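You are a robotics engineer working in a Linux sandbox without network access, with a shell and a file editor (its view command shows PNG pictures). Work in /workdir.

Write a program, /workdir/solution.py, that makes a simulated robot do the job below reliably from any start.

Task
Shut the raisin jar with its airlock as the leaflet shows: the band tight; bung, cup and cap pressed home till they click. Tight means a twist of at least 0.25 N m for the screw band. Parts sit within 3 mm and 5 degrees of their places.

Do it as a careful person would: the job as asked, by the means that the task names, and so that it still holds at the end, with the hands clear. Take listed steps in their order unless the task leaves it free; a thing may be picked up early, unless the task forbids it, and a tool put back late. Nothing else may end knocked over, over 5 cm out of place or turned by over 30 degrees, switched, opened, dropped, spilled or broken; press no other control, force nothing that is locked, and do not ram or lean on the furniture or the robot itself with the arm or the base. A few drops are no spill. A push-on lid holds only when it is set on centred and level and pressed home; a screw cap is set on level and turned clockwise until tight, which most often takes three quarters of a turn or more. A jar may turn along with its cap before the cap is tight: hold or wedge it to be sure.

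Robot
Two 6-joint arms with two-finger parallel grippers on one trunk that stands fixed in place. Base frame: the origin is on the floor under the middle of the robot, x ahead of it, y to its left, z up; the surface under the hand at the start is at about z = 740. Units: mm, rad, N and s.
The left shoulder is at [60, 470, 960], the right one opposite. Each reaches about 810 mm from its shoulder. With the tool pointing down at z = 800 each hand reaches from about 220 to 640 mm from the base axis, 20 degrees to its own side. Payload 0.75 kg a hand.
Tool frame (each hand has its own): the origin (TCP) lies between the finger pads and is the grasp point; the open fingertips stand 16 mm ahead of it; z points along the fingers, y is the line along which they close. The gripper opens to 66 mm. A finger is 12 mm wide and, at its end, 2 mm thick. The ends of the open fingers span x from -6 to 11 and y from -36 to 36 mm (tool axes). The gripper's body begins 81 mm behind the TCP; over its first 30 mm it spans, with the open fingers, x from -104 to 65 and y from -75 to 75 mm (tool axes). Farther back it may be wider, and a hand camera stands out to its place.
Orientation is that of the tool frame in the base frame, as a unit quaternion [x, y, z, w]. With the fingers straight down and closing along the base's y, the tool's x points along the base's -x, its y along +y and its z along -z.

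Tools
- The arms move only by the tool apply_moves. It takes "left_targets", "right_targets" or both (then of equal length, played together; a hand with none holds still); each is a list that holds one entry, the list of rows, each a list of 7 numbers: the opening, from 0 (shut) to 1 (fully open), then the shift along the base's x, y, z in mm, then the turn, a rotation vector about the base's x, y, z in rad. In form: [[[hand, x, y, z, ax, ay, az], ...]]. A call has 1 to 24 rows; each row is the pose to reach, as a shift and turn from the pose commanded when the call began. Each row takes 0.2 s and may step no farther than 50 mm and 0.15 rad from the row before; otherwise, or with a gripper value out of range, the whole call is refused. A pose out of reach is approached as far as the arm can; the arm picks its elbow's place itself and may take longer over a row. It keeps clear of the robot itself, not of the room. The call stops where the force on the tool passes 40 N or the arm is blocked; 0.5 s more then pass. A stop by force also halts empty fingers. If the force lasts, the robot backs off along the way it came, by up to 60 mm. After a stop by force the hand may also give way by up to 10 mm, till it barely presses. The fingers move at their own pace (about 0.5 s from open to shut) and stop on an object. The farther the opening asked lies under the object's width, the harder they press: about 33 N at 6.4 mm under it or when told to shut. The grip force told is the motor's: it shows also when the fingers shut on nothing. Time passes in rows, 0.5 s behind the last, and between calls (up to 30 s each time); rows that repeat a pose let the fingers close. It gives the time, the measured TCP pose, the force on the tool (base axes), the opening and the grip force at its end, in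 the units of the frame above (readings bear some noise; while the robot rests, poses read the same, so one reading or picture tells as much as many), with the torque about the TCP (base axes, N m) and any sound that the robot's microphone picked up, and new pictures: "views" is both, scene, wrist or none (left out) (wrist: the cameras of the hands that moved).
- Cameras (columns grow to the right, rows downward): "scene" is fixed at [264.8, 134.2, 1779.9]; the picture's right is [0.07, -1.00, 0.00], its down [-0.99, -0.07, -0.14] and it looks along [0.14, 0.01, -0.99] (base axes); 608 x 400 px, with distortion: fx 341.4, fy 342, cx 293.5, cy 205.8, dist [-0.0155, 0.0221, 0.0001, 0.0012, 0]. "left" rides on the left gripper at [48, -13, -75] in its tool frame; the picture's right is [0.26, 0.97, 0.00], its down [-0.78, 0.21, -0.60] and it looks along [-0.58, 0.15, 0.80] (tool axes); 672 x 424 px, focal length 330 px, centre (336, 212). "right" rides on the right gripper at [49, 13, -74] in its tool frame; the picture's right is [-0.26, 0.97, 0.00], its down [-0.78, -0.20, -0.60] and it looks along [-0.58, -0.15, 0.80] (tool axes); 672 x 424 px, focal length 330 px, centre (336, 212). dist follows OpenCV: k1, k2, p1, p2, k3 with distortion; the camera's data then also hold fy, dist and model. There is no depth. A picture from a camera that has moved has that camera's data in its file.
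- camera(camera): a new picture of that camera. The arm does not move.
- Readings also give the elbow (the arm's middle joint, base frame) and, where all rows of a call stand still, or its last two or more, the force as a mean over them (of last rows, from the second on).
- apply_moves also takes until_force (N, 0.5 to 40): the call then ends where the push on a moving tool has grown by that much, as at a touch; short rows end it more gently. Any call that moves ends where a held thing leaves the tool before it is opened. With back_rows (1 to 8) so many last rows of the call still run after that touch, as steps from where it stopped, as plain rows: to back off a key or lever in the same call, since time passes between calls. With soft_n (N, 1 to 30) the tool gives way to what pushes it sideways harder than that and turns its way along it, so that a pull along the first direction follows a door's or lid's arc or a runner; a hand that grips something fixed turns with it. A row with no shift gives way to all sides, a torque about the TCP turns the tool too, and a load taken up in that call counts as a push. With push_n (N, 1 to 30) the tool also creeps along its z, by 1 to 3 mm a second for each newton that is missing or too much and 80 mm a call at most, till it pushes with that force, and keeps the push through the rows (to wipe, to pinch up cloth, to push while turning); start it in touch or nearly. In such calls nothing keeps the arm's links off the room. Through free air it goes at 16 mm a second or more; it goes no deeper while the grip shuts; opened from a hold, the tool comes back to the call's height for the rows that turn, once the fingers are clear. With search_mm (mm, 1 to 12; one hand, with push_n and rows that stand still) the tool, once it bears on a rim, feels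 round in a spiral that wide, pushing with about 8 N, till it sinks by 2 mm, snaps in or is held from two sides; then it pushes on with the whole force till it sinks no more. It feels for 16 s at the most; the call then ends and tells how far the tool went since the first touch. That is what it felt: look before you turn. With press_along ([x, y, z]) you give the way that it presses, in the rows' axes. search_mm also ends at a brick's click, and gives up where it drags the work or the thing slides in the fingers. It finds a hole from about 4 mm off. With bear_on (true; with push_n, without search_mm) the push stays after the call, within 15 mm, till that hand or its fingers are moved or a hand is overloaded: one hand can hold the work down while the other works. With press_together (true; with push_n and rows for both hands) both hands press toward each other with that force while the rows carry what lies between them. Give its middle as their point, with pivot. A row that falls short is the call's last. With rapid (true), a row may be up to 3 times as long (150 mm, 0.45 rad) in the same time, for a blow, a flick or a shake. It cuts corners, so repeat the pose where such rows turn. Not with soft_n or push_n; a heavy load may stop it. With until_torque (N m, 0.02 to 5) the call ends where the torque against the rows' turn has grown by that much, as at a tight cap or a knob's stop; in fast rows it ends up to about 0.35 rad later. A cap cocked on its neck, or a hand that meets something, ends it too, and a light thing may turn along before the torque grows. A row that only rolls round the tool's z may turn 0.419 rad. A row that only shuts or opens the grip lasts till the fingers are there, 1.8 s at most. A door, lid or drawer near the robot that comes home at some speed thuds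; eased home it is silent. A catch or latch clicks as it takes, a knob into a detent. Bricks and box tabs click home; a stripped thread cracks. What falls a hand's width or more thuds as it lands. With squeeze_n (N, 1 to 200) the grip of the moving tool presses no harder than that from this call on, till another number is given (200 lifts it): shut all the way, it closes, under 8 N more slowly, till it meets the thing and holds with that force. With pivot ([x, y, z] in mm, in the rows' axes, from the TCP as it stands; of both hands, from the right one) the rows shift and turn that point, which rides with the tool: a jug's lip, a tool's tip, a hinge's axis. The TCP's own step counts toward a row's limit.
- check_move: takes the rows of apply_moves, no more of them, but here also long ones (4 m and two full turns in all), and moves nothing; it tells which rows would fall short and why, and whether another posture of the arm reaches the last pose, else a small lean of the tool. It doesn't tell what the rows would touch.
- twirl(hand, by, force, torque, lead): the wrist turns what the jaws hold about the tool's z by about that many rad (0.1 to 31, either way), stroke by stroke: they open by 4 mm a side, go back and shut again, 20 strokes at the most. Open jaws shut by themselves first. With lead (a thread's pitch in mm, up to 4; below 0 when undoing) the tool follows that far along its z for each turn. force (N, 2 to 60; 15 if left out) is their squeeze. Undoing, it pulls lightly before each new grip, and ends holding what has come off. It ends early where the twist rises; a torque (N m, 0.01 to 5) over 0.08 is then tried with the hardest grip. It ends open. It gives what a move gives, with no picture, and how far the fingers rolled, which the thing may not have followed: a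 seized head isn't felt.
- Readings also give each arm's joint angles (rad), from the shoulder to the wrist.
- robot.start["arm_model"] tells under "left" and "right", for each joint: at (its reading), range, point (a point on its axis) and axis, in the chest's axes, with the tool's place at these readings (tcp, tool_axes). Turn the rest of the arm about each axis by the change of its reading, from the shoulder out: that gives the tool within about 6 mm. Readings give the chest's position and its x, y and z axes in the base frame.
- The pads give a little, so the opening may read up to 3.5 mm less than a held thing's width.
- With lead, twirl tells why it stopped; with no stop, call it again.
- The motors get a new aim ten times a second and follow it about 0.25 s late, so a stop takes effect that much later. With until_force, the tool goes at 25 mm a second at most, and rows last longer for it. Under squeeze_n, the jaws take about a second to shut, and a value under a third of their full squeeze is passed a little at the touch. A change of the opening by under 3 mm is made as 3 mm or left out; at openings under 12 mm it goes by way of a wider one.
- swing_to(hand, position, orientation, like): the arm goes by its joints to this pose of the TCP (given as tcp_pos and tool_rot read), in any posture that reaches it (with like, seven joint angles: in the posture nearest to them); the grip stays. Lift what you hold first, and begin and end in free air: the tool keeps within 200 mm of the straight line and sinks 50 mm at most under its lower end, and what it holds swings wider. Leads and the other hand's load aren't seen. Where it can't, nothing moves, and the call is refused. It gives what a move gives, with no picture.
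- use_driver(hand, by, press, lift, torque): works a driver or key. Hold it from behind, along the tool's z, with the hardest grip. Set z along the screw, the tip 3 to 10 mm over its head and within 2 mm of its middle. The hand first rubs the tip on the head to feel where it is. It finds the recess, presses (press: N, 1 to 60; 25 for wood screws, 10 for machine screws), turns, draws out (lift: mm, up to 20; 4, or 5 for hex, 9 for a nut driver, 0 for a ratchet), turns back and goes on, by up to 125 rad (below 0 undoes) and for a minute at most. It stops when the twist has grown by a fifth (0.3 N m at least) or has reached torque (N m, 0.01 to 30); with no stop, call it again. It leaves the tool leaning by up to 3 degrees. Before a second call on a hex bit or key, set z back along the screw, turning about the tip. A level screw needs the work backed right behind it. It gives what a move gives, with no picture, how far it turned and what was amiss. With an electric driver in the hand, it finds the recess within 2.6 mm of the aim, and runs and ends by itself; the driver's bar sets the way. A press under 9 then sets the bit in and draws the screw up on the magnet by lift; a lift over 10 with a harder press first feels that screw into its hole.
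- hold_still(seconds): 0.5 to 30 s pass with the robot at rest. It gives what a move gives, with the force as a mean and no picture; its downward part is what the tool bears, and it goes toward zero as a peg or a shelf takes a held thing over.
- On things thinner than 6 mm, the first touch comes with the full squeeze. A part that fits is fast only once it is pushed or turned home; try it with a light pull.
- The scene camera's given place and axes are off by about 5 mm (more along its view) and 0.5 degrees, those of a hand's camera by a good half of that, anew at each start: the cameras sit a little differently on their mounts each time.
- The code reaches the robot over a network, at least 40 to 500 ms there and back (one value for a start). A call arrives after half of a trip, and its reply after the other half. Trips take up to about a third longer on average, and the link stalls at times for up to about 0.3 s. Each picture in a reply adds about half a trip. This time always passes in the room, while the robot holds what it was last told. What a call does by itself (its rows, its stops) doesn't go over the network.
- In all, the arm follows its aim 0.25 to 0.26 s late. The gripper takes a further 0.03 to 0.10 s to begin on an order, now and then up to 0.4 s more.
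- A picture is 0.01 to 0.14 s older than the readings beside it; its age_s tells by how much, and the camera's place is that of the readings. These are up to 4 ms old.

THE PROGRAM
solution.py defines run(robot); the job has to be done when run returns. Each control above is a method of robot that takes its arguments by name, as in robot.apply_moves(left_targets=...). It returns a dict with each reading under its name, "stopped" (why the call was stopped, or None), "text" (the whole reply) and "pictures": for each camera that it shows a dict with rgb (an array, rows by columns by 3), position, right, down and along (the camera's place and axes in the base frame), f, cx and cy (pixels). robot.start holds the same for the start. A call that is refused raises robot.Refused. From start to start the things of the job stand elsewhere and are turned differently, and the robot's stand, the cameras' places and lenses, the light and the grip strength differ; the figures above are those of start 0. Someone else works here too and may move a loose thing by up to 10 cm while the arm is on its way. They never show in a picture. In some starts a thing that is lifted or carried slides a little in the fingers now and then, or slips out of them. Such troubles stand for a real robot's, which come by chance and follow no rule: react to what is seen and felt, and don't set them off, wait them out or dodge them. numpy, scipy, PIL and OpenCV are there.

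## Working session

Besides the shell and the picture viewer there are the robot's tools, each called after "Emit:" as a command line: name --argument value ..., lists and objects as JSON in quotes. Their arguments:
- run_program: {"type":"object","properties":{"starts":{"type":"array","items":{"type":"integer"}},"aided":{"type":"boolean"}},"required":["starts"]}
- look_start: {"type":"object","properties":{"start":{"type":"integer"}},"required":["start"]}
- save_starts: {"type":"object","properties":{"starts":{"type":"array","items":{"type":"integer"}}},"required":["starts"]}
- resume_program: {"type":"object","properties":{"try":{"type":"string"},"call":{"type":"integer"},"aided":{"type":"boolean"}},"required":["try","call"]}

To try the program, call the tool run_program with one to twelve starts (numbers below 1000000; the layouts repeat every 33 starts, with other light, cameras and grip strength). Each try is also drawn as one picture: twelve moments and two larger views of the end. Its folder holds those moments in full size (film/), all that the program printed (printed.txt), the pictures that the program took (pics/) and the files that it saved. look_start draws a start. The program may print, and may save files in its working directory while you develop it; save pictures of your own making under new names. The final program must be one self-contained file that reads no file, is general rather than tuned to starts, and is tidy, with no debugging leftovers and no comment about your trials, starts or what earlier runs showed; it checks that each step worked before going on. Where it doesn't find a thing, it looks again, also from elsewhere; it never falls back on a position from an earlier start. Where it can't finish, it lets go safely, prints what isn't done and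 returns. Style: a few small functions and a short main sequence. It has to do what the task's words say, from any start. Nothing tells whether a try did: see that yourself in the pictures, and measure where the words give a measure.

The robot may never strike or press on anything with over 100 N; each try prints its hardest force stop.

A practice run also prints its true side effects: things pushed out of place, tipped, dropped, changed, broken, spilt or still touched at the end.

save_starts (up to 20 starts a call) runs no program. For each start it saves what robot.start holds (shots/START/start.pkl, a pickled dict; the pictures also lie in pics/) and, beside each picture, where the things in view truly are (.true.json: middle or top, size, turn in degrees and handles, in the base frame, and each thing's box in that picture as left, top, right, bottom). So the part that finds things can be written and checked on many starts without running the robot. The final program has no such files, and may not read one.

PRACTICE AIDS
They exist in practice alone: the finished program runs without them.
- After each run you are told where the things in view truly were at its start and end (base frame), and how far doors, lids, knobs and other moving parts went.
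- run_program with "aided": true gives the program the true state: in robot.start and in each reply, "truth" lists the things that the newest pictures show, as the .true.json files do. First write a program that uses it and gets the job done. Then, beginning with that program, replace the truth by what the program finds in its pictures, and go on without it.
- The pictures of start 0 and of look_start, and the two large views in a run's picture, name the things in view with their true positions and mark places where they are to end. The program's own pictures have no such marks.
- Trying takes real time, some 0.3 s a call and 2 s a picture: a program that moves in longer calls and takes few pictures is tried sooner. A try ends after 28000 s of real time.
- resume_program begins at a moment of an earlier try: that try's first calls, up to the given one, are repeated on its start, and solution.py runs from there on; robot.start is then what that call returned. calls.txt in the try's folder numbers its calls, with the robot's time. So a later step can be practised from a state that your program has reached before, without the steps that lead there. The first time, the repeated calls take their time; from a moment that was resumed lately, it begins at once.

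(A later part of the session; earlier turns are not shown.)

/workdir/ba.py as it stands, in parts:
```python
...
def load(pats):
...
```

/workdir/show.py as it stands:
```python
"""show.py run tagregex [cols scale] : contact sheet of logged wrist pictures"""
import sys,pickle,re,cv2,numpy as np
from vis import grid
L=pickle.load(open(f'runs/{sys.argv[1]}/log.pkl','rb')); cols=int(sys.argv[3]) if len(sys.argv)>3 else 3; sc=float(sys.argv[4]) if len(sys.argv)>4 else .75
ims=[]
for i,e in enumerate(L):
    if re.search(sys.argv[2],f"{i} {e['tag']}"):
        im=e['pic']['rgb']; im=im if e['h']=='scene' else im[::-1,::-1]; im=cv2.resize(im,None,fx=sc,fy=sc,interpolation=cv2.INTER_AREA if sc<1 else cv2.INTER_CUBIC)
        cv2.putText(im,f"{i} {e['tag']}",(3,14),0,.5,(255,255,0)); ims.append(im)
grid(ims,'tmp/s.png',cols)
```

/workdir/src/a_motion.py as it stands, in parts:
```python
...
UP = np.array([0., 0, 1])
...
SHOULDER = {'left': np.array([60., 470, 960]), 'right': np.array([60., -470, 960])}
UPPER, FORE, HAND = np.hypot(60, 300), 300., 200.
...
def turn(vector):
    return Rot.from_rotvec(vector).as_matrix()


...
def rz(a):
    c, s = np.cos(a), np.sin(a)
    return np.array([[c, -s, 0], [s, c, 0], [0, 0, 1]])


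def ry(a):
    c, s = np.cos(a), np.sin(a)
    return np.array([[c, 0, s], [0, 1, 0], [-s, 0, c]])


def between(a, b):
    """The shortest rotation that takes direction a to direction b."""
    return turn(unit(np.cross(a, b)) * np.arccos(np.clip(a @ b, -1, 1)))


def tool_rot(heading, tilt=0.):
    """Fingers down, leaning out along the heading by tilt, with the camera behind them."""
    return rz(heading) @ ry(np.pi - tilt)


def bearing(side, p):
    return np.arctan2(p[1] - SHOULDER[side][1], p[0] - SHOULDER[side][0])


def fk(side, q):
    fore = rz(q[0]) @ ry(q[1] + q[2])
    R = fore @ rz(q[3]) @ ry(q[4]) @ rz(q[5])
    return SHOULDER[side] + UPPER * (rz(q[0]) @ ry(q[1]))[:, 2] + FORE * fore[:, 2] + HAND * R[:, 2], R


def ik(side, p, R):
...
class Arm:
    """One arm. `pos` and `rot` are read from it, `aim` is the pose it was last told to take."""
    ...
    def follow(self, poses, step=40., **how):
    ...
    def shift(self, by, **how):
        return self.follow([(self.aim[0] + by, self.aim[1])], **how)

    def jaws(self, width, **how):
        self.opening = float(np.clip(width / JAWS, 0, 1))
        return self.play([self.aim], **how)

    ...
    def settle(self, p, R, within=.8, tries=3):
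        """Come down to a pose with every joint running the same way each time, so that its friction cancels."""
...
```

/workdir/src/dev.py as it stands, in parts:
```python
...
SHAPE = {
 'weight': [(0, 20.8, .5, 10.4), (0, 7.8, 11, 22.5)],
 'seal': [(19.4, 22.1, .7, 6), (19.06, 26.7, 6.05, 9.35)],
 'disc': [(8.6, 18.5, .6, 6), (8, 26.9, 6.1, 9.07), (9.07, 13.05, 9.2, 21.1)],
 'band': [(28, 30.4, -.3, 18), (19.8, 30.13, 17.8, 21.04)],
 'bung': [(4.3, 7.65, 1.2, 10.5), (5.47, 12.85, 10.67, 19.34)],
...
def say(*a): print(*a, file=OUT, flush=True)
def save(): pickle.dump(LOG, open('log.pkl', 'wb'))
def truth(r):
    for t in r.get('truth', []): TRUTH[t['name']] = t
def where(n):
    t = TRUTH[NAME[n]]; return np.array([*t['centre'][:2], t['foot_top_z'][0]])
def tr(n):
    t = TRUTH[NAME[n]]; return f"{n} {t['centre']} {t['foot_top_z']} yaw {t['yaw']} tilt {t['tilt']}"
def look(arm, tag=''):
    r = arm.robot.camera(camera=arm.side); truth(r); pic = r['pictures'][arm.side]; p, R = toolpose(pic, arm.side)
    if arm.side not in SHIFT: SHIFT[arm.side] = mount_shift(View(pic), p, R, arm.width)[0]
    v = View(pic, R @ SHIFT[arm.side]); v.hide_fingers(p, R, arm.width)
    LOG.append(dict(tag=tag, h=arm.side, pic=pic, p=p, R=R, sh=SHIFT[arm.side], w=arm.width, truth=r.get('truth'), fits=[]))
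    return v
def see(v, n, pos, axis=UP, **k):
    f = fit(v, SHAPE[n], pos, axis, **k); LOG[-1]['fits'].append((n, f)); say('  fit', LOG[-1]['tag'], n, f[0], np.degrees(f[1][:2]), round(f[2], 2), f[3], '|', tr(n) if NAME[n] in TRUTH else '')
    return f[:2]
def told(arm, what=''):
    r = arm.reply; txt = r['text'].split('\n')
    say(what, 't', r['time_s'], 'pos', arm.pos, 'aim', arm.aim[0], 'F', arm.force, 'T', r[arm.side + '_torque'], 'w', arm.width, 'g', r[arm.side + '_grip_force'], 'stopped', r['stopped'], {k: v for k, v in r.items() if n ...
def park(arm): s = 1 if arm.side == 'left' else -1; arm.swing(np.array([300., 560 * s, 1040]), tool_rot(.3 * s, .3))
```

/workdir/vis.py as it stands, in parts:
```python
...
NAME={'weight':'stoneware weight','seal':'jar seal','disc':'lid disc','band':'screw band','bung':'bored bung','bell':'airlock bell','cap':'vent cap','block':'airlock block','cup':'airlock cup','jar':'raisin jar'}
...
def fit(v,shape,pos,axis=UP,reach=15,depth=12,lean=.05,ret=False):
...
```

```bash
cd /workdir && cat > src/b_plan.py <<'E'


def block(x0, x1, y0, y1, z0, z1):
    axes = [np.linspace(a, b, int((b - a) / 16) + 2) for a, b in ((x0, x1), (y0, y1), (z0, z1))]
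    P = np.stack(np.meshgrid(*axes), -1).reshape(-1, 3)
    return P[((P == P.min(0)) | (P == P.max(0))).any(1)]


BODY = np.vstack([block(-35, 35, -75, 75, -125, -76), block(-104, -35, -35, 35, -125, -80),
                  block(35, 70, -36, 36, -125, -68), block(-40, 40, -40, 40, -240, -125)])
FINGER_HULL = np.array([(x, y, z) for z, back, front, out in (
    (16, -2, 8, 2.6), (8, -5, 9, 6), (0, -8, 11, 9.3), (-10, -11, 13, 13.5), (-21, -15, 16, 18),
    (-41, -23, 34, 30), (-58, -25, 34, 36), (-76, -25, 34, 42)) for x in (back, (back + front) / 2, front) for y in (0, out)])


def hand_points(width):
    finger = FINGER_HULL + [0, width / 2, 0]
    return np.vstack([finger, finger * [1, -1, 1], BODY])


def reachable(side, p, R, bend=.42):
    q = ik(side, p, R)
    return q[2] > bend and q[1] < 1.41 and abs(q[3]) < 1.3 and .25 < abs(q[4]) < 1.8 and abs(q[5]) < 2.9


def clearance(side, p, R, points, posts):
    """The least gap between the arm with these tool points and the upright posts (x, y, radius, top)."""
    q = ik(side, p, R)
    elbow, wrist = SHOULDER[side] + UPPER * (rz(q[0]) @ ry(q[1]))[:, 2], p - HAND * R[:, 2]
    P = np.vstack([points @ R.T + p, np.linspace(wrist, elbow, 12)])
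    thick = np.r_[np.zeros(len(points)), np.full(12, 45)]
    aside = np.hypot(P[:, :1] - posts[:, 0], P[:, 1:2] - posts[:, 1]) - posts[:, 2]
    return (np.maximum(aside, P[:, 2:] - posts[:, 3]).min(1) - thick).min()


def raised(side, p, R, z):
    """The pose at height z over p, leaning outward as far as the arm's reach asks."""
    p = np.r_[p[:2], z]
    across = rz(bearing(side, p))[:, 1]
    for lean in np.arange(0, 1.3, .05):
        leaning = turn(-lean * across) @ R
        if ik(side, p, leaning)[2] > .45:
            break
    return p, leaning


def sweep(side, a, b):
    """Poses from a to b with the joints turning evenly."""
    qa, qb = ik(side, *a), ik(side, *b)
    n = int(np.max(abs(qb - qa) / [.06, .06, .1, .13, .13, .13])) + 1
    return [fk(side, q) for q in np.linspace(qa, qb, n + 1)[1:]]
E
cat > src/e2.py <<'E'

RAD = dict(weight=(21, 24), seal=(27, 10), disc=(27, 21), band=(31, 21), bung=(13, 19), bell=(10, 30), cap=(20, 12), block=(24, 20), cup=(40, 32))
TOP = [858.]
def posts(skip):
    j = where('jar')
    return np.array([[*where(n)[:2], r, 740 + h] for n, (r, h) in RAD.items() if n != skip and NAME[n] in TRUTH and where(n)[2] < 760] + [[*j[:2], 40, 835], [*j[:2], 31, min(TOP[0], 870)], [*j[:2], 20, TOP[0]]])


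def travel(a, p, R):
    z = TOP[0] + 70
    A = raised(a.side, *a.aim, max(z, a.aim[0][2])); B = raised(a.side, p, R, max(z, p[2]))
    a.follow([A] + sweep(a.side, A, B))


def choose(a, n, height, width):
    pos = where(n); best = None; O = posts(n); P = hand_points(width)
    for tilt in np.radians([0, 8, 16, 24, 32, 40, -8, -16, -24]):
        for d in np.radians(np.arange(-165, 166, 15)):
            R = tool_rot(bearing(a.side, pos) + d, tilt); p = pos + UP * height - R @ [2, 0, 14]
            if reachable(a.side, p, R) and reachable(a.side, p + UP * 60, R):
                c = clearance(a.side, p, R, P, O)
                cost = abs(tilt) * (10 if tilt > 0 else 20) + abs(d) * .3 + max(0, 14 - c) ** 2 * .1
                if best is None or cost < best[0]: best = cost, d, tilt, c
    say('choose', n, best); return bearing(a.side, pos) + best[1], best[2]


def pick(a, n, height, squeeze, x=2., open_to=66, y=0):
    look(a, 'pre'); pos = where(n); hd, tilt = choose(a, n, height, open_to); R = tool_rot(hd, tilt); axis = UP; G = np.array([x, y, 14])
    a.jaws(open_to); tcp = pos + UP * height - R @ G
    travel(a, tcp + UP * 50, R)
    a.settle(tcp + UP * 50, R, 2, 2); v = look(a, n + ' far')
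    if np.linalg.norm(pos - where(n)) > 10: return pick(a, n, height, squeeze, x, open_to, y)
    pos, axis = see(v, n, pos); Rg = between(UP, axis) @ R
    for k in range(3):
        tcp = pos + axis * height - Rg @ G
        a.settle(tcp + UP * (RAD[n][1] - height + 10), Rg); told(a, 'hover'); pos, ax2 = see(look(a, n + ' near'), n, pos, axis, reach=5, depth=4)
        err = pos + axis * height - a.rot @ G - a.pos; say('err', err)
        if np.linalg.norm(err[:2]) < 1: break
    a.shift(err, step=8); told(a, 'down'); see(look(a, n + ' down'), n, pos, axis, reach=4, depth=3)
    rel = a.rot.T @ (pos - a.pos), a.rot.T @ axis
    a.jaws(0, squeeze_n=squeeze); told(a, 'shut')
    a.shift(UP * 70, step=20); told(a, 'lift')
    pos, axis = see(look(a, n + ' held'), n, a.pos + a.rot @ rel[0], a.rot @ rel[1], reach=4, depth=3)
    rel2 = a.rot.T @ (pos - a.pos), a.rot.T @ axis; say('rel', rel[0], np.degrees(rel[1]), rel2[0], np.degrees(rel2[1]))
    return rel2, tilt


def over(a, n, held, z, clears=(40, 20, 10, 10), under=None):
    rel, tilt = held
    jar = where('jar'); R = tool_rot(bearing(a.side, jar), tilt); R = between(R @ rel[1], UP) @ R; off = np.zeros(3)
    travel(a, np.r_[jar[:2], z + 60] - R @ rel[0], R)
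    for c in clears:
        goal = np.r_[where('jar')[:2], z + c]
        a.settle(goal + off - R @ rel[0], R); told(a, 'over'); v = look(a, n + ' over')
        pos, ax = see(v, n, a.pos + a.rot @ rel[0], a.rot @ rel[1], reach=3, depth=2); say(tr('jar'))
        if under:
            v.solids = [(SHAPE[n], pos, ax)]; see(v, under, where(under) + off, reach=4, depth=2)
        off = pos - where(n); off[2] = 0
    return np.r_[where('jar')[:2], z] + off - pos


def run(robot):
    try: main(robot)
    finally: save()


def leave(a, n, width):
    a.jaws(width); a.shift(UP * 55, step=10); told(a, 'out'); see(look(a, n + ' left'), n, where(n)); say(tr('jar'))


def main(robot):
    truth(robot.start); a, b = Arm(robot, 'left'), Arm(robot, 'right'); park(b)
    jar = where('jar'); hd = bearing('left', jar); R = tool_rot(hd, .25)
    travel(a, jar + [0, 0, 170], R); look(a, 'jar'); jar = where('jar')
    a.settle(jar + [0, 0, 150], R); a.shift(-UP * 28, step=8)
    a.jaws(0); a.shift(UP * 30, step=6); a.shift(np.array([-70, 10, 0]), step=10)
    a.shift(-UP * 40, step=5, until_force=6); a.jaws(66); a.shift(UP * 60); look(a, 'jar'); say(tr('jar'))
    held = pick(a, 'weight', 16, 20, open_to=40)
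    d = over(a, 'weight', held, 858)
    a.shift(d - UP * 35, step=4, until_force=5); told(a, 'in'); leave(a, 'weight', 22)
    held = pick(a, 'seal', 5, 5)
    d = over(a, 'seal', held, 858, under='weight')
    a.shift(d - UP * 12, step=3, until_force=4); told(a, 'in'); look(a, 'seal in'); say(tr('seal'), tr('jar')); leave(a, 'seal', 66)
    held = pick(a, 'disc', 14, 20, open_to=46)
    d = over(a, 'disc', held, 861.5, under='seal')
    a.shift(d - UP * 12, step=3, until_force=4); told(a, 'in'); look(a, 'disc in'); say(tr('disc'), tr('jar')); leave(a, 'disc', 40)
E
cat src/a_motion.py src/b_plan.py src/dev.py src/e2.py > solution.py
```

```text
(no output)
```

Emit:
run_program --starts '[0]' --aided true

```text
start 0: the program crashed; ended at 143 s after 100 calls; force stops 2, the hardest at 50 N; side effects: yeast seal is still touched; yeast jar is still touched; picture: runs/010_start0/film.png
truly, at the start (base frame, mm): raisin jar middle [509.0, 94.0, 799.0], turned 101.0 degrees; stoneware weight middle [362.0, 124.0, 752.0], turned -160.0 degrees; jar seal middle [485.0, 224.0, 745.0], turned 19.0 degrees; lid disc middle [282.0, 154.0, 750.0], turned -154.0 degrees; airlock bell middle [602.0, 130.0, 755.0], turned 21.0 degrees; screw band middle [438.0, -36.0, 750.0], turned -87.0 degrees; bored bung middle [283.0, 54.0, 749.0], turned -125.0 degrees; airlock cup middle [618.0, -35.0, 756.0], turned -40.0 degrees; vent cap middle [349.0, 0.0, 746.0], turned 78.0 degrees; airlock block middle [540.0, -70.0, 750.0], turned -90.0 degrees; dried starter pack middle [335.0, 375.0, 748.0], turned -4.0 degrees; salt pack middle [445.0, 375.0, 748.0], turned 5.0 degrees; malt tin middle [545.0, 380.0, 748.0], turned -90.0 degrees; brown mailer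 right inner wall middle [401.0, 479.0, 741.0], turned to -0.0 degrees (shut 90.0, open 0.0); brown mailer right wall top middle [401.0, 512.0, 741.0], turned to -0.0 degrees (shut 90.0, open 0.0)
truly, at the end (base frame, mm): raisin jar middle [294.0, 137.0, 819.0], turned 92.0 degrees; stoneware weight middle [302.0, 130.0, 863.0], turned -179.0 degrees; jar seal middle [303.0, 129.0, 876.0], turned -87.0 degrees; airlock bell middle [602.0, 130.0, 755.0], turned 21.0 degrees; screw band middle [438.0, -36.0, 750.0], turned -87.0 degrees; bored bung middle [283.0, 54.0, 749.0], turned -125.0 degrees; airlock cup middle [618.0, -35.0, 756.0], turned -40.0 degrees; vent cap middle [349.0, 0.0, 746.0], turned 78.0 degrees; dried starter pack middle [335.0, 375.0, 748.0], turned -4.0 degrees; salt pack middle [445.0, 375.0, 748.0], turned 5.0 degrees; airlock block middle [540.0, -70.0, 750.0], turned -90.0 degrees; mill deck middle [490.0, -493.0, 758.0], turned -90.0 degrees; malt tin middle [545.0, 380.0, 748.0], turned -90.0 degrees; brown mailer right inner wall middle [401.0, 479.0, 741.0], turned to -0.0 degrees (shut 90.0, open 0.0); notched side panel middle [614.0, -502.0, 783.0], turned -90.0 degrees; brown mailer right wall top middle [401.0, 512.0, 741.0], turned to -0.0 degrees (shut 90.0, open 0.0)
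truly, parts that move: brown mailer right inner wall turns from 90 (shut) to 0 (open) degrees: -0 at the start, -0 to -0 on the way, -0 at the end; brown mailer right wall top turns from 90 (shut) to 0 (open) degrees: -0 at the start, -0 to -0 on the way, -0 at the end; brown mailer right outer wall turns from 90 (shut) to 0 (open) degrees: -0 at the start, -0 to -0 on the way, -0 at the end; brown mailer right back ear turns from 90 (shut) to 0 (open) degrees: 0 at the start, 0 to 0 on the way, 0 at the end
Traceback (most recent call last):
  File "solution.py", line 273, in run
    try: main(robot)
         ~~~~^^^^^^^
  File "solution.py", line 294, in main
    held = pick(a, 'disc', 14, 20, open_to=46)
  File "solution.py", line 243, in pick
    pos, axis = see(v, n, pos); Rg = between(UP, axis) @ R
                ~~~^^^^^^^^^^^
  File "solution.py", line 205, in see
    f = fit(v, SHAPE[n], pos, axis, **k); LOG[-1]['fits'].append((n, f)); say('  fit', LOG[-1]['tag'], n, f[0], np.degrees(f[1][:2]), round(f[2], 2), f[3], '|', tr(n) if NAME[n] in TRUTH else '')
                                                                                                          ~^^^
TypeError: 'NoneType' object is not subscriptable
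```

```bash
cd /workdir && cut -c1-230 runs/010_start0/out.txt; python3 show.py 010_start0 'seal|disc' 4 .6
```

```text
jar [440.0, 109.0, 799.0] [740.0, 858.0] yaw 101.0 tilt 0
choose weight (np.float64(4.267330021126136), np.float64(0.2617993877991494), np.float64(0.4188790204786391), np.float64(15.761425835547243))
  fit weight far weight [364.  122.3 739.2] [-1.3 -1.7] 0.49 139 | weight [362.0, 124.0, 752.0] [740.0, 763.0] yaw -160.0 tilt 0
hover t 33.6 pos [360.  123.7 785.3] aim [362.  128.  777.5] F [-1.3 -0.1  2. ] T [-0.09, 0.01, 0.05] w 40.0 g 0.0 stopped None {}
  fit weight near weight [362.6 120.6 739.4] [-1.8 -1.6] 0.43 173 | weight [362.0, 124.0, 752.0] [740.0, 763.0] yaw -160.0 tilt 0
err [ -1.2  -1.9 -16.3]
hover t 38.4 pos [359.6 121.4 789. ] aim [358.9 125.  779.6] F [-0.1 -0.8  2.2] T [-0.05, 0.02, 0.01] w 40.0 g 0.1 stopped None {}
  fit weight near weight [362.8 120.8 739.8] [-1.7 -1.7] 0.47 179 | weight [362.0, 124.0, 752.0] [740.0, 763.0] yaw -160.0 tilt 0
err [ -0.7   0.7 -19.6]
down t 40.0 pos [359.6 122.7 769.2] aim [358.3 125.6 760. ] F [ 0.8 -0.5  3.2] T [0.12, 0.02, 0.0] w 40.0 g 0.1 stopped None {}
  fit weight down weight [362.3 120.1 738.9] [-2.  -1.6] 0.42 155 | weight [362.0, 124.0, 752.0] [740.0, 763.0] yaw -160.0 tilt 0
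shut t 42.2 pos [360.5 122.2 769.8] aim [358.3 125.6 760. ] F [ 0.9 -1.4  5.1] T [0.12, 0.06, 0.03] w 14.6 g 17.2 stopped None {}
lift t 43.7 pos [354.3 128.5 822.7] aim [358.3 125.6 830. ] F [-1.4 -0.3 -5.1] T [-0.06, -0.03, 0.05] w 14.6 g 17.0 stopped None {}
  fit weight held weight [357.  128.8 792.4] [ 0.9 -5.2] 0.49 98 | weight [357.0, 131.0, 805.0] [792.0, 817.0] yaw -160.0 tilt 2
rel [ 8.5 -1.  28.4] [-23.2   0.3 -52.4] [ 9.7  0.2 28.8] [-25.3  -0.9 -51.4]
over t 50.8 pos [437.4 111.8 929.8] aim [436.6 117.  922.7] F [ 0.3 -1.5  3. ] T [0.06, 0.11, 0.07] w 14.6 g 17.6 stopped None {}
  fit weight over weight [440.3 108.7 898.1] [1.9 1.2] 0.44 98 | weight [440.0, 112.0, 912.0] [898.0, 926.0] yaw -171.0 tilt 5
jar [440.0, 109.0, 799.0] [740.0, 858.0] yaw 101.0 tilt 0
over t 55.6 pos [438.1 108.9 906.4] aim [438.3 113.1 899.3] F [-0.1 -0.9  2.2] T [0.04, 0.15, 0.0] w 14.6 g 17.4 stopped None {}
  fit weight over weight [441.2 105.7 875.5] [1.1 0.9] 0.45 99 | weight [441.0, 109.0, 889.0] [876.0, 903.0] yaw -171.0 tilt 5
jar [440.0, 109.0, 799.0] [740.0, 858.0] yaw 101.0 tilt 0
over t 58.9 pos [437.1 108.1 897.2] aim [437.7 114.1 889.5] F [ 0.4 -0.5  1.9] T [0.0, 0.15, 0.12] w 14.6 g 17.1 stopped None {}
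  fit weight over weight [440.1 105.3 866.2] [ 0.5 -0.5] 0.5 100 | weight [440.0, 108.0, 880.0] [866.0, 894.0] yaw -171.0 tilt 5
jar [440.0, 109.0, 799.0] [740.0, 858.0] yaw 101.0 tilt 0
over t 63.7 pos [438.1 110.4 895.8] aim [438.3 114.9 890.8] F [-1.8  1.1  1.5] T [-0.11, 0.0, 0.07] w 14.6 g 17.1 stopped None {}
  fit weight over weight [441.  108.2 864.2] [ 0.7 -0.1] 0.52 100 | weight [441.0, 111.0, 878.0] [864.0, 892.0] yaw -170.0 tilt 5
jar [440.0, 109.0, 799.0] [740.0, 858.0] yaw 101.0 tilt 0
in t 67.1 pos [438.2 109.5 861.8] aim [438.2 109.5 861.8] F [-1.1  2.5 -0.3] T [-0.09, -0.07, -0.02] w 14.6 g 17.1 stopped stopped in row 11 (left hand): the force on the tool changed by as much as was asked; the commanded pose no
out t 70.1 pos [435.8 109.4 905.3] aim [438.2 109.5 916.8] F [ 0.7 -0.1 -5. ] T [-0.07, -0.04, -0.11] w 21.6 g 0.1 stopped None {}
  fit weight left weight [443.1 110.2 831.4] [-1.8 -2.5] 0.44 161 | weight [442.0, 111.0, 844.0] [832.0, 855.0] yaw -171.0 tilt 0
jar [440.0, 110.0, 799.0] [740.0, 858.0] yaw 102.0 tilt 0
choose seal (np.float64(0.5177749223823896), np.float64(1.5707963267948966), np.float64(0.0), np.float64(13.317826822984657))
  fit seal far seal [487.2 226.4 739.2] [-1.  -2.1] 0.64 221 | seal [485.0, 224.0, 745.0] [740.0, 749.0] yaw 19.0 tilt 0
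hover t 87.1 pos [489.7 228.1 773.1] aim [488.1 232.7 765.2] F [ 0.8 -0.9  3. ] T [-0.06, 0.07, 0.12] w 65.7 g 0.1 stopped None {}
  fit seal near seal [486.4 225.4 739.1] [-1.  -2.4] 0.61 217 | seal [485.0, 224.0, 745.0] [740.0, 749.0] yaw 19.0 tilt 0
err [ -2.7  -1.7 -15. ]
hover t 91.9 pos [487.6 225.9 773.6] aim [487.3 229.3 766. ] F [ 1.2 -0.1  2.6] T [-0.04, 0.02, 0.08] w 65.7 g 0.2 stopped None {}
  fit seal near seal [486.4 225.1 739.2] [-1.1 -2.2] 0.61 219 | seal [485.0, 224.0, 745.0] [740.0, 749.0] yaw 19.0 tilt 0
err [ -0.6   0.3 -15.3]
down t 93.3 pos [487.5 226.4 758.7] aim [486.8 229.6 750.6] F [ 0.9 -1.7  2.8] T [0.0, 0.09, 0.06] w 65.7 g 0.0 stopped None {}
  fit seal down seal [486.1 224.6 739. ] [-1.1 -2.1] 0.57 219 | seal [485.0, 224.0, 745.0] [740.0, 749.0] yaw 19.0 tilt 0
shut t 96.7 pos [487.  226.9 756.6] aim [486.8 229.6 750.6] F [ 0.5 -0.6  1.2] T [0.0, -0.06, 0.05] w 29.4 g 4.0 stopped None {}
lift t 98.2 pos [481.7 230.3 810.5] aim [486.8 229.6 820.6] F [ 1.1 -0.5 -4.8] T [-0.07, -0.04, 0.03] w 29.4 g 3.6 stopped None {}
  fit seal held seal [480.4 228.2 792.3] [ 0.1 -3.9] 0.1 146 | seal [479.0, 227.0, 799.0] [793.0, 805.0] yaw 19.0 tilt 2
rel [ 2.4  0.3 19.4] [  0.1  -0.2 -57.3] [ 3.2 -0.7 18.1] [  1.1   0.  -57.3]
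over t 107.0 pos [443.1 106.5 915.1] aim [442.7 110.5 909.5] F [ 0.4 -1.8  2.7] T [0.0, 0.12, 0.07] w 29.4 g 4.1 stopped None {}
  fit seal over seal [438.8 109.  896.7] [-0.7  0.6] 0.21 149 | seal [438.0, 110.0, 904.0] [898.0, 911.0] yaw -84.0 tilt 3
jar [440.0, 110.0, 799.0] [740.0, 858.0] yaw 102.0 tilt 0
  fit seal over weight [445.4 111.9 830.4] [-1.8 -0.8] 0.53 77 | weight [442.0, 111.0, 844.0] [832.0, 855.0] yaw -171.0 tilt 0
over t 110.3 pos [444.  107.3 896.8] aim [444.2 110.6 889.5] F [ 1.2 -1.3  3.2] T [0.0, 0.13, 0.09] w 29.4 g 4.1 stopped None {}
  fit seal over seal [441.8 110.8 877.7] [-1.3 -0. ] 0.19 149 | seal [439.0, 111.0, 886.0] [879.0, 892.0] yaw -84.0 tilt 3
jar [440.0, 110.0, 799.0] [740.0, 858.0] yaw 102.0 tilt 0
  fit seal over weight [444.6 111.4 830.5] [-1.6 -0.4] 0.43 83 | weight [442.0, 111.0, 844.0] [832.0, 855.0] yaw -171.0 tilt 0
over t 115.2 pos [444.4 107.7 885. ] aim [444.3 112.1 879.8] F [ 2.  -1.8  1.9] T [0.0, 0.09, 0.1] w 29.4 g 4.0 stopped None {}
  fit seal over seal [440.2 109.8 866.6] [0.7 0.2] 0.19 145 | seal [440.0, 111.0, 874.0] [867.0, 880.0] yaw -80.0 tilt 3
jar [440.0, 110.0, 799.0] [740.0, 858.0] yaw 102.0 tilt 0
  fit seal over weight [443.4 111.9 832.4] [-1.9 -1.8] 0.41 80 | weight [442.0, 111.0, 844.0] [832.0, 855.0] yaw -171.0 tilt 0
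over t 120.0 pos [442.8 105.1 886.4] aim [441.1 108.8 880.3] F [ 1.2 -1.3  2.5] T [0.0, 0.09, 0.13] w 29.4 g 3.7 stopped None {}
  fit seal over seal [439.6 108.1 866.6] [-0.9 -0.2] 0.18 148 | seal [438.0, 109.0, 874.0] [868.0, 881.0] yaw -80.0 tilt 3
jar [440.0, 110.0, 799.0] [740.0, 858.0] yaw 102.0 tilt 0
  fit seal over weight [444.3 111.5 831.1] [-1.8 -0.8] 0.45 81 | weight [442.0, 111.0, 844.0] [832.0, 855.0] yaw -171.0 tilt 0
in t 122.9 pos [443.3 105.9 868.2] aim [443.3 105.9 868.2] F [-3.5  1.8 -1. ] T [-0.12, -0.09, -0.01] w 29.4 g 4.1 stopped stopped in row 7 (left hand): the force on the tool changed by as much as was asked; the commanded pose now
seal [439.0, 110.0, 857.0] [851.0, 863.0] yaw -80.0 tilt 2 jar [440.0, 110.0, 799.0] [740.0, 858.0] yaw 102.0 tilt 0
out t 130.8 pos [439.7 109.1 897.9] aim [443.3 105.9 923.2] F [  1.9  -1.9 -11.6] T [0.02, -0.11, 0.03] w 39.8 g 0.0 stopped None {}
  fit seal left seal [435.7 111.  867.5] [-0.1 -0.3] 0.22 182 | seal [435.0, 113.0, 886.0] [880.0, 892.0] yaw -79.0 tilt 2
jar [434.0, 112.0, 828.0] [768.0, 889.0] yaw 102.0 tilt 2
choose disc (np.float64(0.0), np.float64(0.0), np.float64(0.0), np.float64(27.104502507047457))
```

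View /workdir/tmp/s.png

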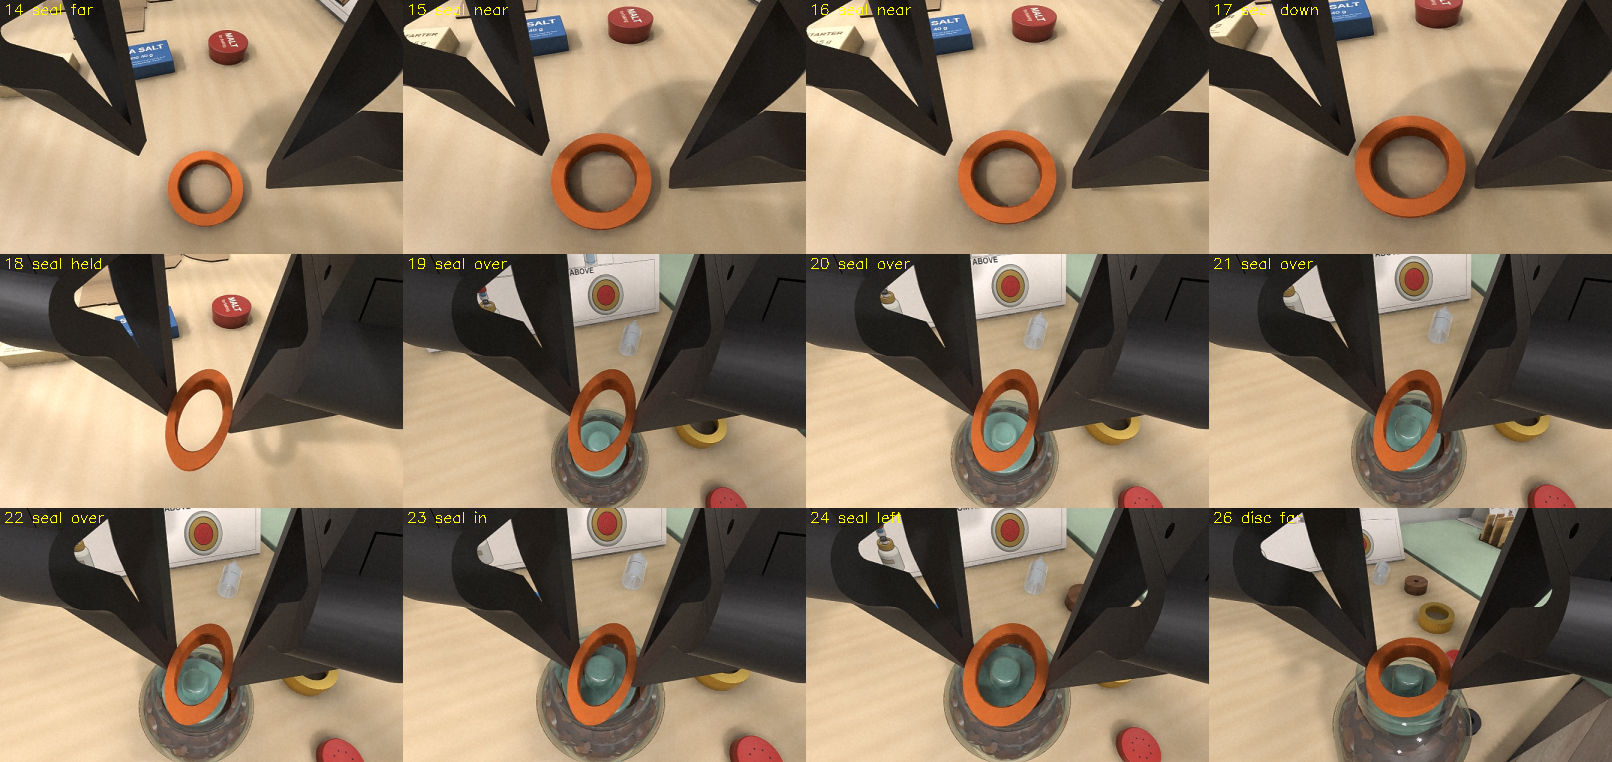

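```bash
cd /workdir && sed -n 40,62p runs/010_start0/calls.txt | cut -c1-150
```

```text
40 54.1 s apply_moves
41 55.6 s apply_moves
42 55.8 s camera
43 57.4 s apply_moves
44 58.9 s apply_moves
45 59.1 s camera
46 60.7 s apply_moves
47 62.2 s apply_moves
48 63.7 s apply_moves
49 63.9 s camera
50 67.1 s apply_moves
51 68.2 s apply_moves
52 70.1 s apply_moves
53 70.3 s camera
54 70.6 s camera
55 72.0 s apply_moves
56 77.5 s apply_moves
57 78.8 s apply_moves
58 80.7 s apply_moves
59 82.2 s apply_moves
60 82.4 s camera
61 84.0 s apply_moves
62 85.6 s apply_moves
```

```bash
cd /workdir && python3 - <<'E'
s=open('src/e2.py').read()
s=s[:s.index('def main(robot):')]
open('src/e2lib.py','w').write(s)
E
cat > src/e3.py <<'E'
def main(robot):
    a, b = Arm(robot, 'left'), Arm(robot, 'right')
    import json
    for t in json.load(open('/workdir/shots/0/pics/000_scene.true.json'))['things']: TRUTH[t['name']] = t
    truth(robot.camera(camera='scene')); a.jaws(66)
    held = pick(a, 'seal', 4.5, 15, open_to=24, y=-23)
    d = over(a, 'seal', held, 858, under='weight', clears=(20, 10, 10))
    a.shift(d - UP * 8, step=3, until_force=4); told(a, 'in'); look(a, 'seal in'); say(tr('seal'), tr('jar')); leave(a, 'seal', 15)
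    held = pick(a, 'disc', 14, 20, open_to=46)
    d = over(a, 'disc', held, 861.5, under='seal', clears=(20, 10, 10))
    a.shift(d - UP * 8, step=3, until_force=4); told(a, 'in'); look(a, 'disc in'); say(tr('disc'), tr('jar')); leave(a, 'disc', 40)
    TOP[0] = 878
    rel, tilt = pick(a, 'band', 9, 25)
    spot = np.array([330., 240, 740]); R = tool_rot(bearing('left', spot), tilt); p = spot - R @ rel[0]
    travel(a, p + UP * 40, R); a.settle(p + UP * 12, R, 2); a.shift(-UP * 16, step=3, until_force=4); told(a, 'down'); leave(a, 'band', 66)
    held = pick(a, 'band', 9, 30, x=0)
    d = over(a, 'band', held, 864.5, under='disc', clears=(40, 20, 10, 10))
    a.shift(d - UP * 22, step=3, until_force=5); told(a, 'in'); look(a, 'band in'); say(tr('band'), tr('jar'))
E
cat src/a_motion.py src/b_plan.py src/dev.py src/e2lib.py src/e3.py > solution.py
```

```text
(no output)
```

Emit:
resume_program --try "010_start0" --call 52 --aided true

```text
start 0: the program crashed; ended at 109 s after 28 calls; force stops 0; side effects: yeast seal is still touched; picture: runs/011_start0/film.png
truly, at the start (base frame, mm): raisin jar middle [509.0, 94.0, 799.0], turned 101.0 degrees; stoneware weight middle [362.0, 124.0, 752.0], turned -160.0 degrees; jar seal middle [485.0, 224.0, 745.0], turned 19.0 degrees; lid disc middle [282.0, 154.0, 750.0], turned -154.0 degrees; airlock bell middle [602.0, 130.0, 755.0], turned 21.0 degrees; screw band middle [438.0, -36.0, 750.0], turned -87.0 degrees; bored bung middle [283.0, 54.0, 749.0], turned -125.0 degrees; airlock cup middle [618.0, -35.0, 756.0], turned -40.0 degrees; vent cap middle [349.0, 0.0, 746.0], turned 78.0 degrees; airlock block middle [540.0, -70.0, 750.0], turned -90.0 degrees; dried starter pack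 middle [335.0, 375.0, 748.0], turned -4.0 degrees; salt pack middle [445.0, 375.0, 748.0], turned 5.0 degrees; malt tin middle [545.0, 380.0, 748.0], turned -90.0 degrees; brown mailer right inner wall middle [401.0, 479.0, 741.0], turned to -0.0 degrees (shut 90.0, open 0.0); brown mailer right wall top middle [401.0, 512.0, 741.0], turned to -0.0 degrees (shut 90.0, open 0.0)
truly, at the end (base frame, mm): raisin jar middle [440.0, 110.0, 799.0], turned 102.0 degrees; stoneware weight middle [442.0, 111.0, 844.0], turned -171.0 degrees; jar seal middle [438.0, 111.0, 876.0], turned -83.0 degrees; lid disc middle [282.0, 154.0, 750.0], turned -154.0 degrees; airlock bell middle [602.0, 130.0, 755.0], turned 21.0 degrees; screw band middle [438.0, -36.0, 750.0], turned -87.0 degrees; bored bung middle [283.0, 54.0, 749.0], turned -125.0 degrees; airlock cup middle [618.0, -35.0, 756.0], turned -40.0 degrees; vent cap middle [349.0, 0.0, 746.0], turned 78.0 degrees; airlock block middle [540.0, -70.0, 750.0], turned -90.0 degrees; salt pack middle [445.0, 375.0, 748.0], turned 5.0 degrees; malt tin middle [545.0, 380.0, 748.0], turned -90.0 degrees; dried starter pack middle [335.0, 375.0, 748.0], turned -4.0 degrees; leaflet middle [789.0, 65.0, 873.0], turned -98.0 degrees; mill deck middle [490.0, -493.0, 758.0], turned -90.0 degrees; brown mailer right inner wall middle [401.0, 479.0, 741.0], turned to -0.0 degrees (shut 90.0, open 0.0)
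truly, parts that move: brown mailer right inner wall turns from 90 (shut) to 0 (open) degrees: -0 at the start, -0 to -0 on the way, -0 at the end; brown mailer right wall top turns from 90 (shut) to 0 (open) degrees: -0 at the start, -0 to -0 on the way, -0 at the end; brown mailer right outer wall turns from 90 (shut) to 0 (open) degrees: -0 at the start, -0 to -0 on the way, -0 at the end; brown mailer right back ear turns from 90 (shut) to 0 (open) degrees: 0 at the start, 0 to 0 on the way, 0 at the end
Traceback (most recent call last):
  File "solution.py", line 273, in run
    try: main(robot)
         ~~~~^^^^^^^
  File "solution.py", line 287, in main
    d = over(a, 'seal', held, 858, under='weight', clears=(20, 10, 10))
  File "solution.py", line 267, in over
    v.solids = [(SHAPE[n], pos, ax)]; see(v, under, where(under) + off, reach=4, depth=2)
                                      ~~~^^^^^^^^^^^^^^^^^^^^^^^^^^^^^^^^^^^^^^^^^^^^^^^^
  File "solution.py", line 205, in see
    f = fit(v, SHAPE[n], pos, axis, **k); LOG[-1]['fits'].append((n, f)); say('  fit', LOG[-1]['tag'], n, f[0], np.degrees(f[1][:2]), round(f[2], 2), f[3], '|', tr(n) if NAME[n] in TRUTH else '')
                                                                                                          ~^^^
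TypeError: 'NoneType' object is not subscriptable
```

```bash
cd /workdir && cut -c1-230 runs/011_start0/out.txt; python3 show.py 011_start0 'seal|disc' 3 .8
```

```text
choose seal (np.float64(0.5177749223823896), np.float64(1.5707963267948966), np.float64(0.0), np.float64(13.317826822984657))
  fit seal far seal [486.7 225.3 739.5] [-2.7 -2.4] 0.63 159 | seal [485.0, 224.0, 745.0] [740.0, 749.0] yaw 19.0 tilt 0
hover t 89.5 pos [465.1 238.3 772.3] aim [462.5 241.6 752.6] F [ 0.8 -1.7  2.9] T [-0.06, 0.01, 0.13] w 25.3 g 0.0 stopped None {}
  fit seal near seal [485.6 223.2 739.3] [-4.5 -4. ] 0.5 145 | seal [485.0, 224.0, 745.0] [740.0, 749.0] yaw 19.0 tilt 0
err [  0.7  -2.6 -14.9]
hover t 91.3 pos [465.5 235.9 773. ] aim [463.2 239.  753.1] F [-0.3 -0.6  1.9] T [-0.01, 0.1, 0.14] w 25.3 g 0.1 stopped None {}
  fit seal near seal [485.9 223.5 739.2] [-4.  -3.9] 0.52 148 | seal [485.0, 224.0, 745.0] [740.0, 749.0] yaw 19.0 tilt 0
err [  0.6   0.1 -15.7]
down t 92.8 pos [465.2 236.6 756.3] aim [463.9 239.2 737.5] F [-0.9  0.1  2.2] T [-0.03, 0.09, 0.08] w 25.3 g 0.0 stopped None {}
  fit seal down seal [484.9 222.8 738.9] [-2.6 -4.2] 0.49 140 | seal [485.0, 224.0, 745.0] [740.0, 749.0] yaw 19.0 tilt 0
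shut t 95.2 pos [462.6 238.4 755.5] aim [463.9 239.2 737.5] F [-5.   4.   6.7] T [0.1, 0.05, -0.01] w 7.6 g 22.8 stopped None {}
lift t 96.7 pos [460.7 239.2 811.9] aim [463.9 239.2 807.5] F [ 0.  -0.9 -3.5] T [0.0, -0.09, 0.07] w 7.6 g 22.8 stopped None {}
  fit seal held seal [479.3 227.1 795.1] [-2.2 -4. ] 0.45 102 | seal [479.0, 227.0, 800.0] [795.0, 806.0] yaw 19.0 tilt 1
rel [  1.9 -24.2  17.4] [  0.1   0.4 -57.3] [  2.  -22.5  16.2] [  1.1   1.1 -57.3]
over t 104.1 pos [456.7 125.  894.8] aim [452.5 127.9 876.5] F [ 0.5 -2.   2.3] T [0.04, 0.1, 0.08] w 7.6 g 23.1 stopped None {}
  fit seal over seal [439.6 110.9 877.2] [-2.   1.2] 0.44 101 | seal [439.0, 111.0, 885.0] [879.0, 891.0] yaw -85.0 tilt 3
jar [440.0, 110.0, 799.0] [740.0, 858.0] yaw 102.0 tilt 0
  fit seal over weight [442.8 112.5 834. ] [ 0.  -0.5] 0.63 28 | weight [442.0, 111.0, 844.0] [832.0, 855.0] yaw -171.0 tilt 0
over t 108.9 pos [456.4 125.1 885.5] aim [454.5 128.5 867.6] F [ 1.4 -0.1  3.3] T [0.04, 0.05, 0.07] w 7.4 g 22.4 stopped None {}
  fit seal over seal [438.6 111.6 868.2] [-2.2  0.5] 0.46 101 | seal [438.0, 111.0, 876.0] [869.0, 882.0] yaw -83.0 tilt 2
jar [440.0, 110.0, 799.0] [740.0, 858.0] yaw 102.0 tilt 0
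```

View /workdir/tmp/s.png

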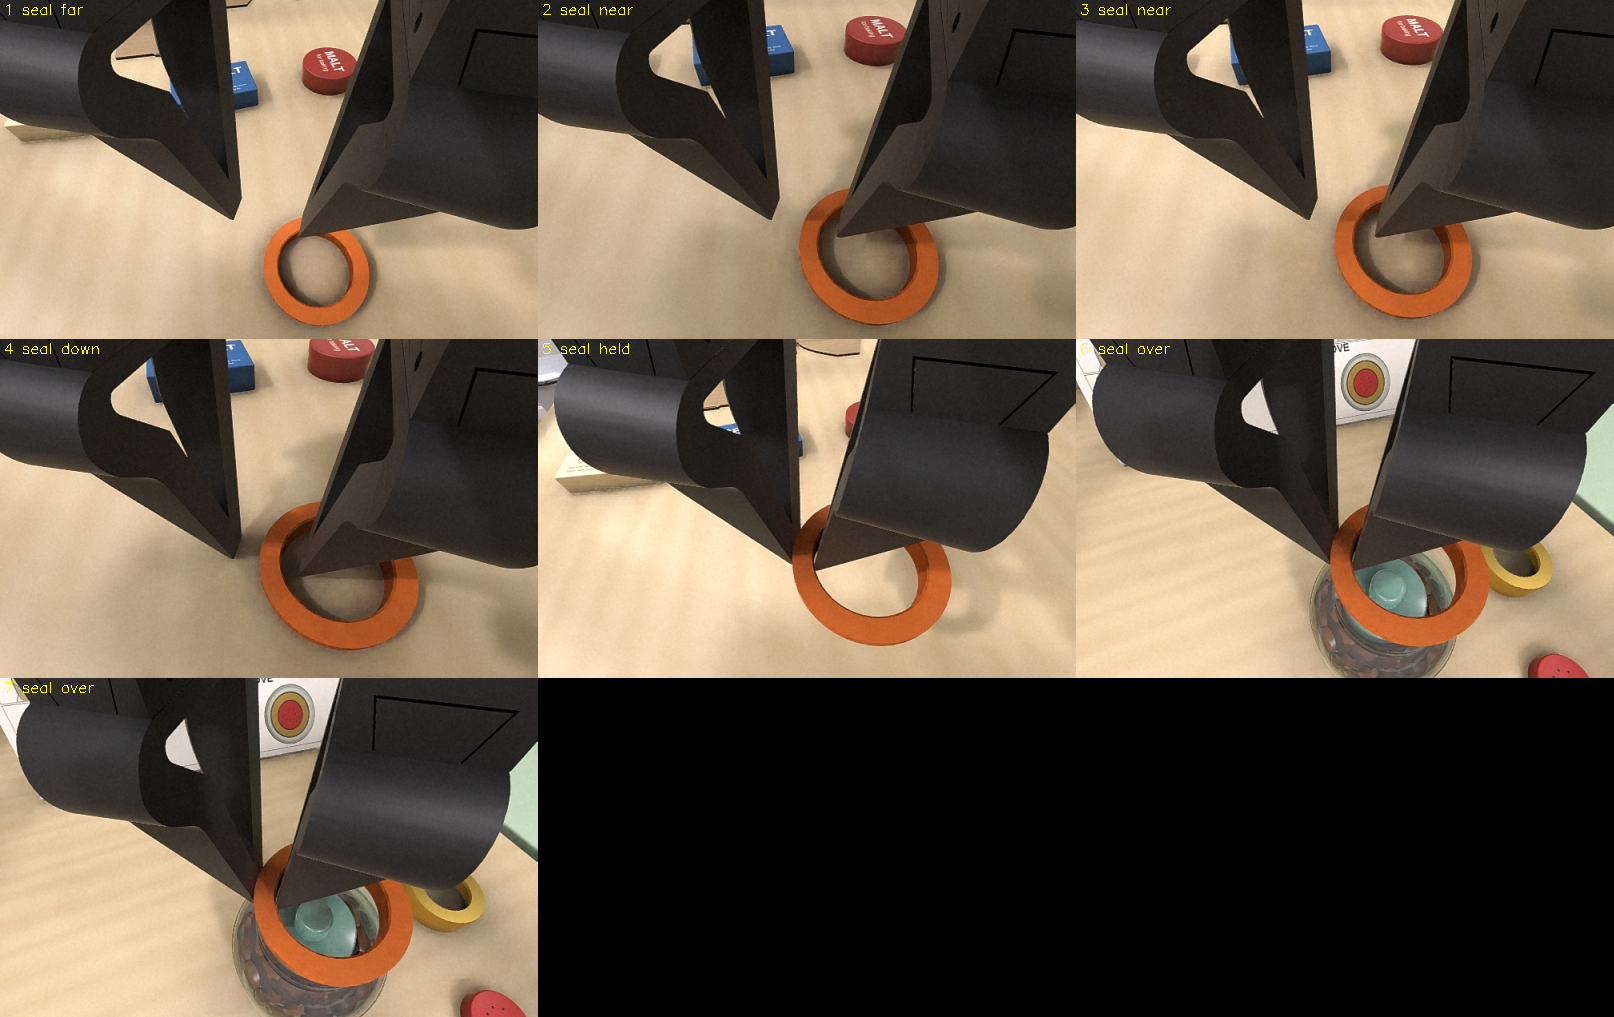

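```bash
cd /workdir && python3 - <<'E'
s=open('src/dev.py').read()
s=s.replace("f = fit(v, SHAPE[n], pos, axis, **k);","f = fit(v, SHAPE[n], pos, axis, **k) or (pos, axis, 0, 0);")
open('src/dev.py','w').write(s)
s=open('src/e2lib.py').read()
s=s.replace("pos, axis = see(v, n, pos); Rg","pos, axis = see(v, n, pos, lean=.01); Rg")
s=s.replace("R = between(R @ rel[1], UP) @ R; off","off")
open('src/e2lib.py','w').write(s)
E
cat src/a_motion.py src/b_plan.py src/dev.py src/e2lib.py src/e3.py > solution.py
```

```text
(no output)
```

Emit:
resume_program --try "010_start0" --call 52 --aided true

```text
start 0: the program ran to its end; ended at 265 s after 150 calls; force stops 0; side effects: yeast band is still touched; picture: runs/012_start0/film.png
truly, at the start (base frame, mm): raisin jar middle [509.0, 94.0, 799.0], turned 101.0 degrees; stoneware weight middle [362.0, 124.0, 752.0], turned -160.0 degrees; jar seal middle [485.0, 224.0, 745.0], turned 19.0 degrees; lid disc middle [282.0, 154.0, 750.0], turned -154.0 degrees; airlock bell middle [602.0, 130.0, 755.0], turned 21.0 degrees; screw band middle [438.0, -36.0, 750.0], turned -87.0 degrees; bored bung middle [283.0, 54.0, 749.0], turned -125.0 degrees; airlock cup middle [618.0, -35.0, 756.0], turned -40.0 degrees; vent cap middle [349.0, 0.0, 746.0], turned 78.0 degrees; airlock block middle [540.0, -70.0, 750.0], turned -90.0 degrees; dried starter pack middle [335.0, 375.0, 748.0], turned -4.0 degrees; salt pack middle [445.0, 375.0, 748.0], turned 5.0 degrees; malt tin middle [545.0, 380.0, 748.0], turned -90.0 degrees; brown mailer right inner wall middle [401.0, 479.0, 741.0], turned to -0.0 degrees (shut 90.0, open 0.0); brown mailer right wall top middle [401.0, 512.0, 741.0], turned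 to -0.0 degrees (shut 90.0, open 0.0)
truly, at the end (base frame, mm): raisin jar middle [441.0, 109.0, 800.0], turned 102.0 degrees; stoneware weight middle [442.0, 111.0, 844.0], turned -171.0 degrees; lid disc middle [441.0, 111.0, 866.0], turned -142.0 degrees; airlock bell middle [602.0, 130.0, 755.0], turned 21.0 degrees; screw band middle [441.0, 110.0, 863.0], turned -78.0 degrees; bored bung middle [283.0, 54.0, 749.0], turned -125.0 degrees; airlock cup middle [618.0, -35.0, 756.0], turned -40.0 degrees; vent cap middle [349.0, 0.0, 746.0], turned 78.0 degrees; airlock block middle [540.0, -70.0, 750.0], turned -90.0 degrees; salt pack middle [445.0, 375.0, 748.0], turned 5.0 degrees; dried starter pack middle [335.0, 375.0, 748.0], turned -4.0 degrees; malt tin middle [545.0, 380.0, 748.0], turned -90.0 degrees; mill deck middle [490.0, -493.0, 758.0], turned -90.0 degrees; leaflet middle [789.0, 65.0, 873.0], turned -98.0 degrees; brown mailer right inner wall middle [401.0, 479.0, 741.0], turned to -0.0 degrees (shut 90.0, open 0.0); notched side panel middle [614.0, -502.0, 783.0], turned -90.0 degrees
truly, parts that move: brown mailer right inner wall turns from 90 (shut) to 0 (open) degrees: -0 at the start, -0 to -0 on the way, -0 at the end; brown mailer right wall top turns from 90 (shut) to 0 (open) degrees: -0 at the start, -0 to -0 on the way, -0 at the end; brown mailer right outer wall turns from 90 (shut) to 0 (open) degrees: -0 at the start, -0 to -0 on the way, -0 at the end; brown mailer right back ear turns from 90 (shut) to 0 (open) degrees: 0 at the start, 0 to 0 on the way, 0 at the end; brown mailer right front ear turns from 90 (shut) to 0 (open) degrees: -0 at the start, -0 to -0 on the way, -0 at the end
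```

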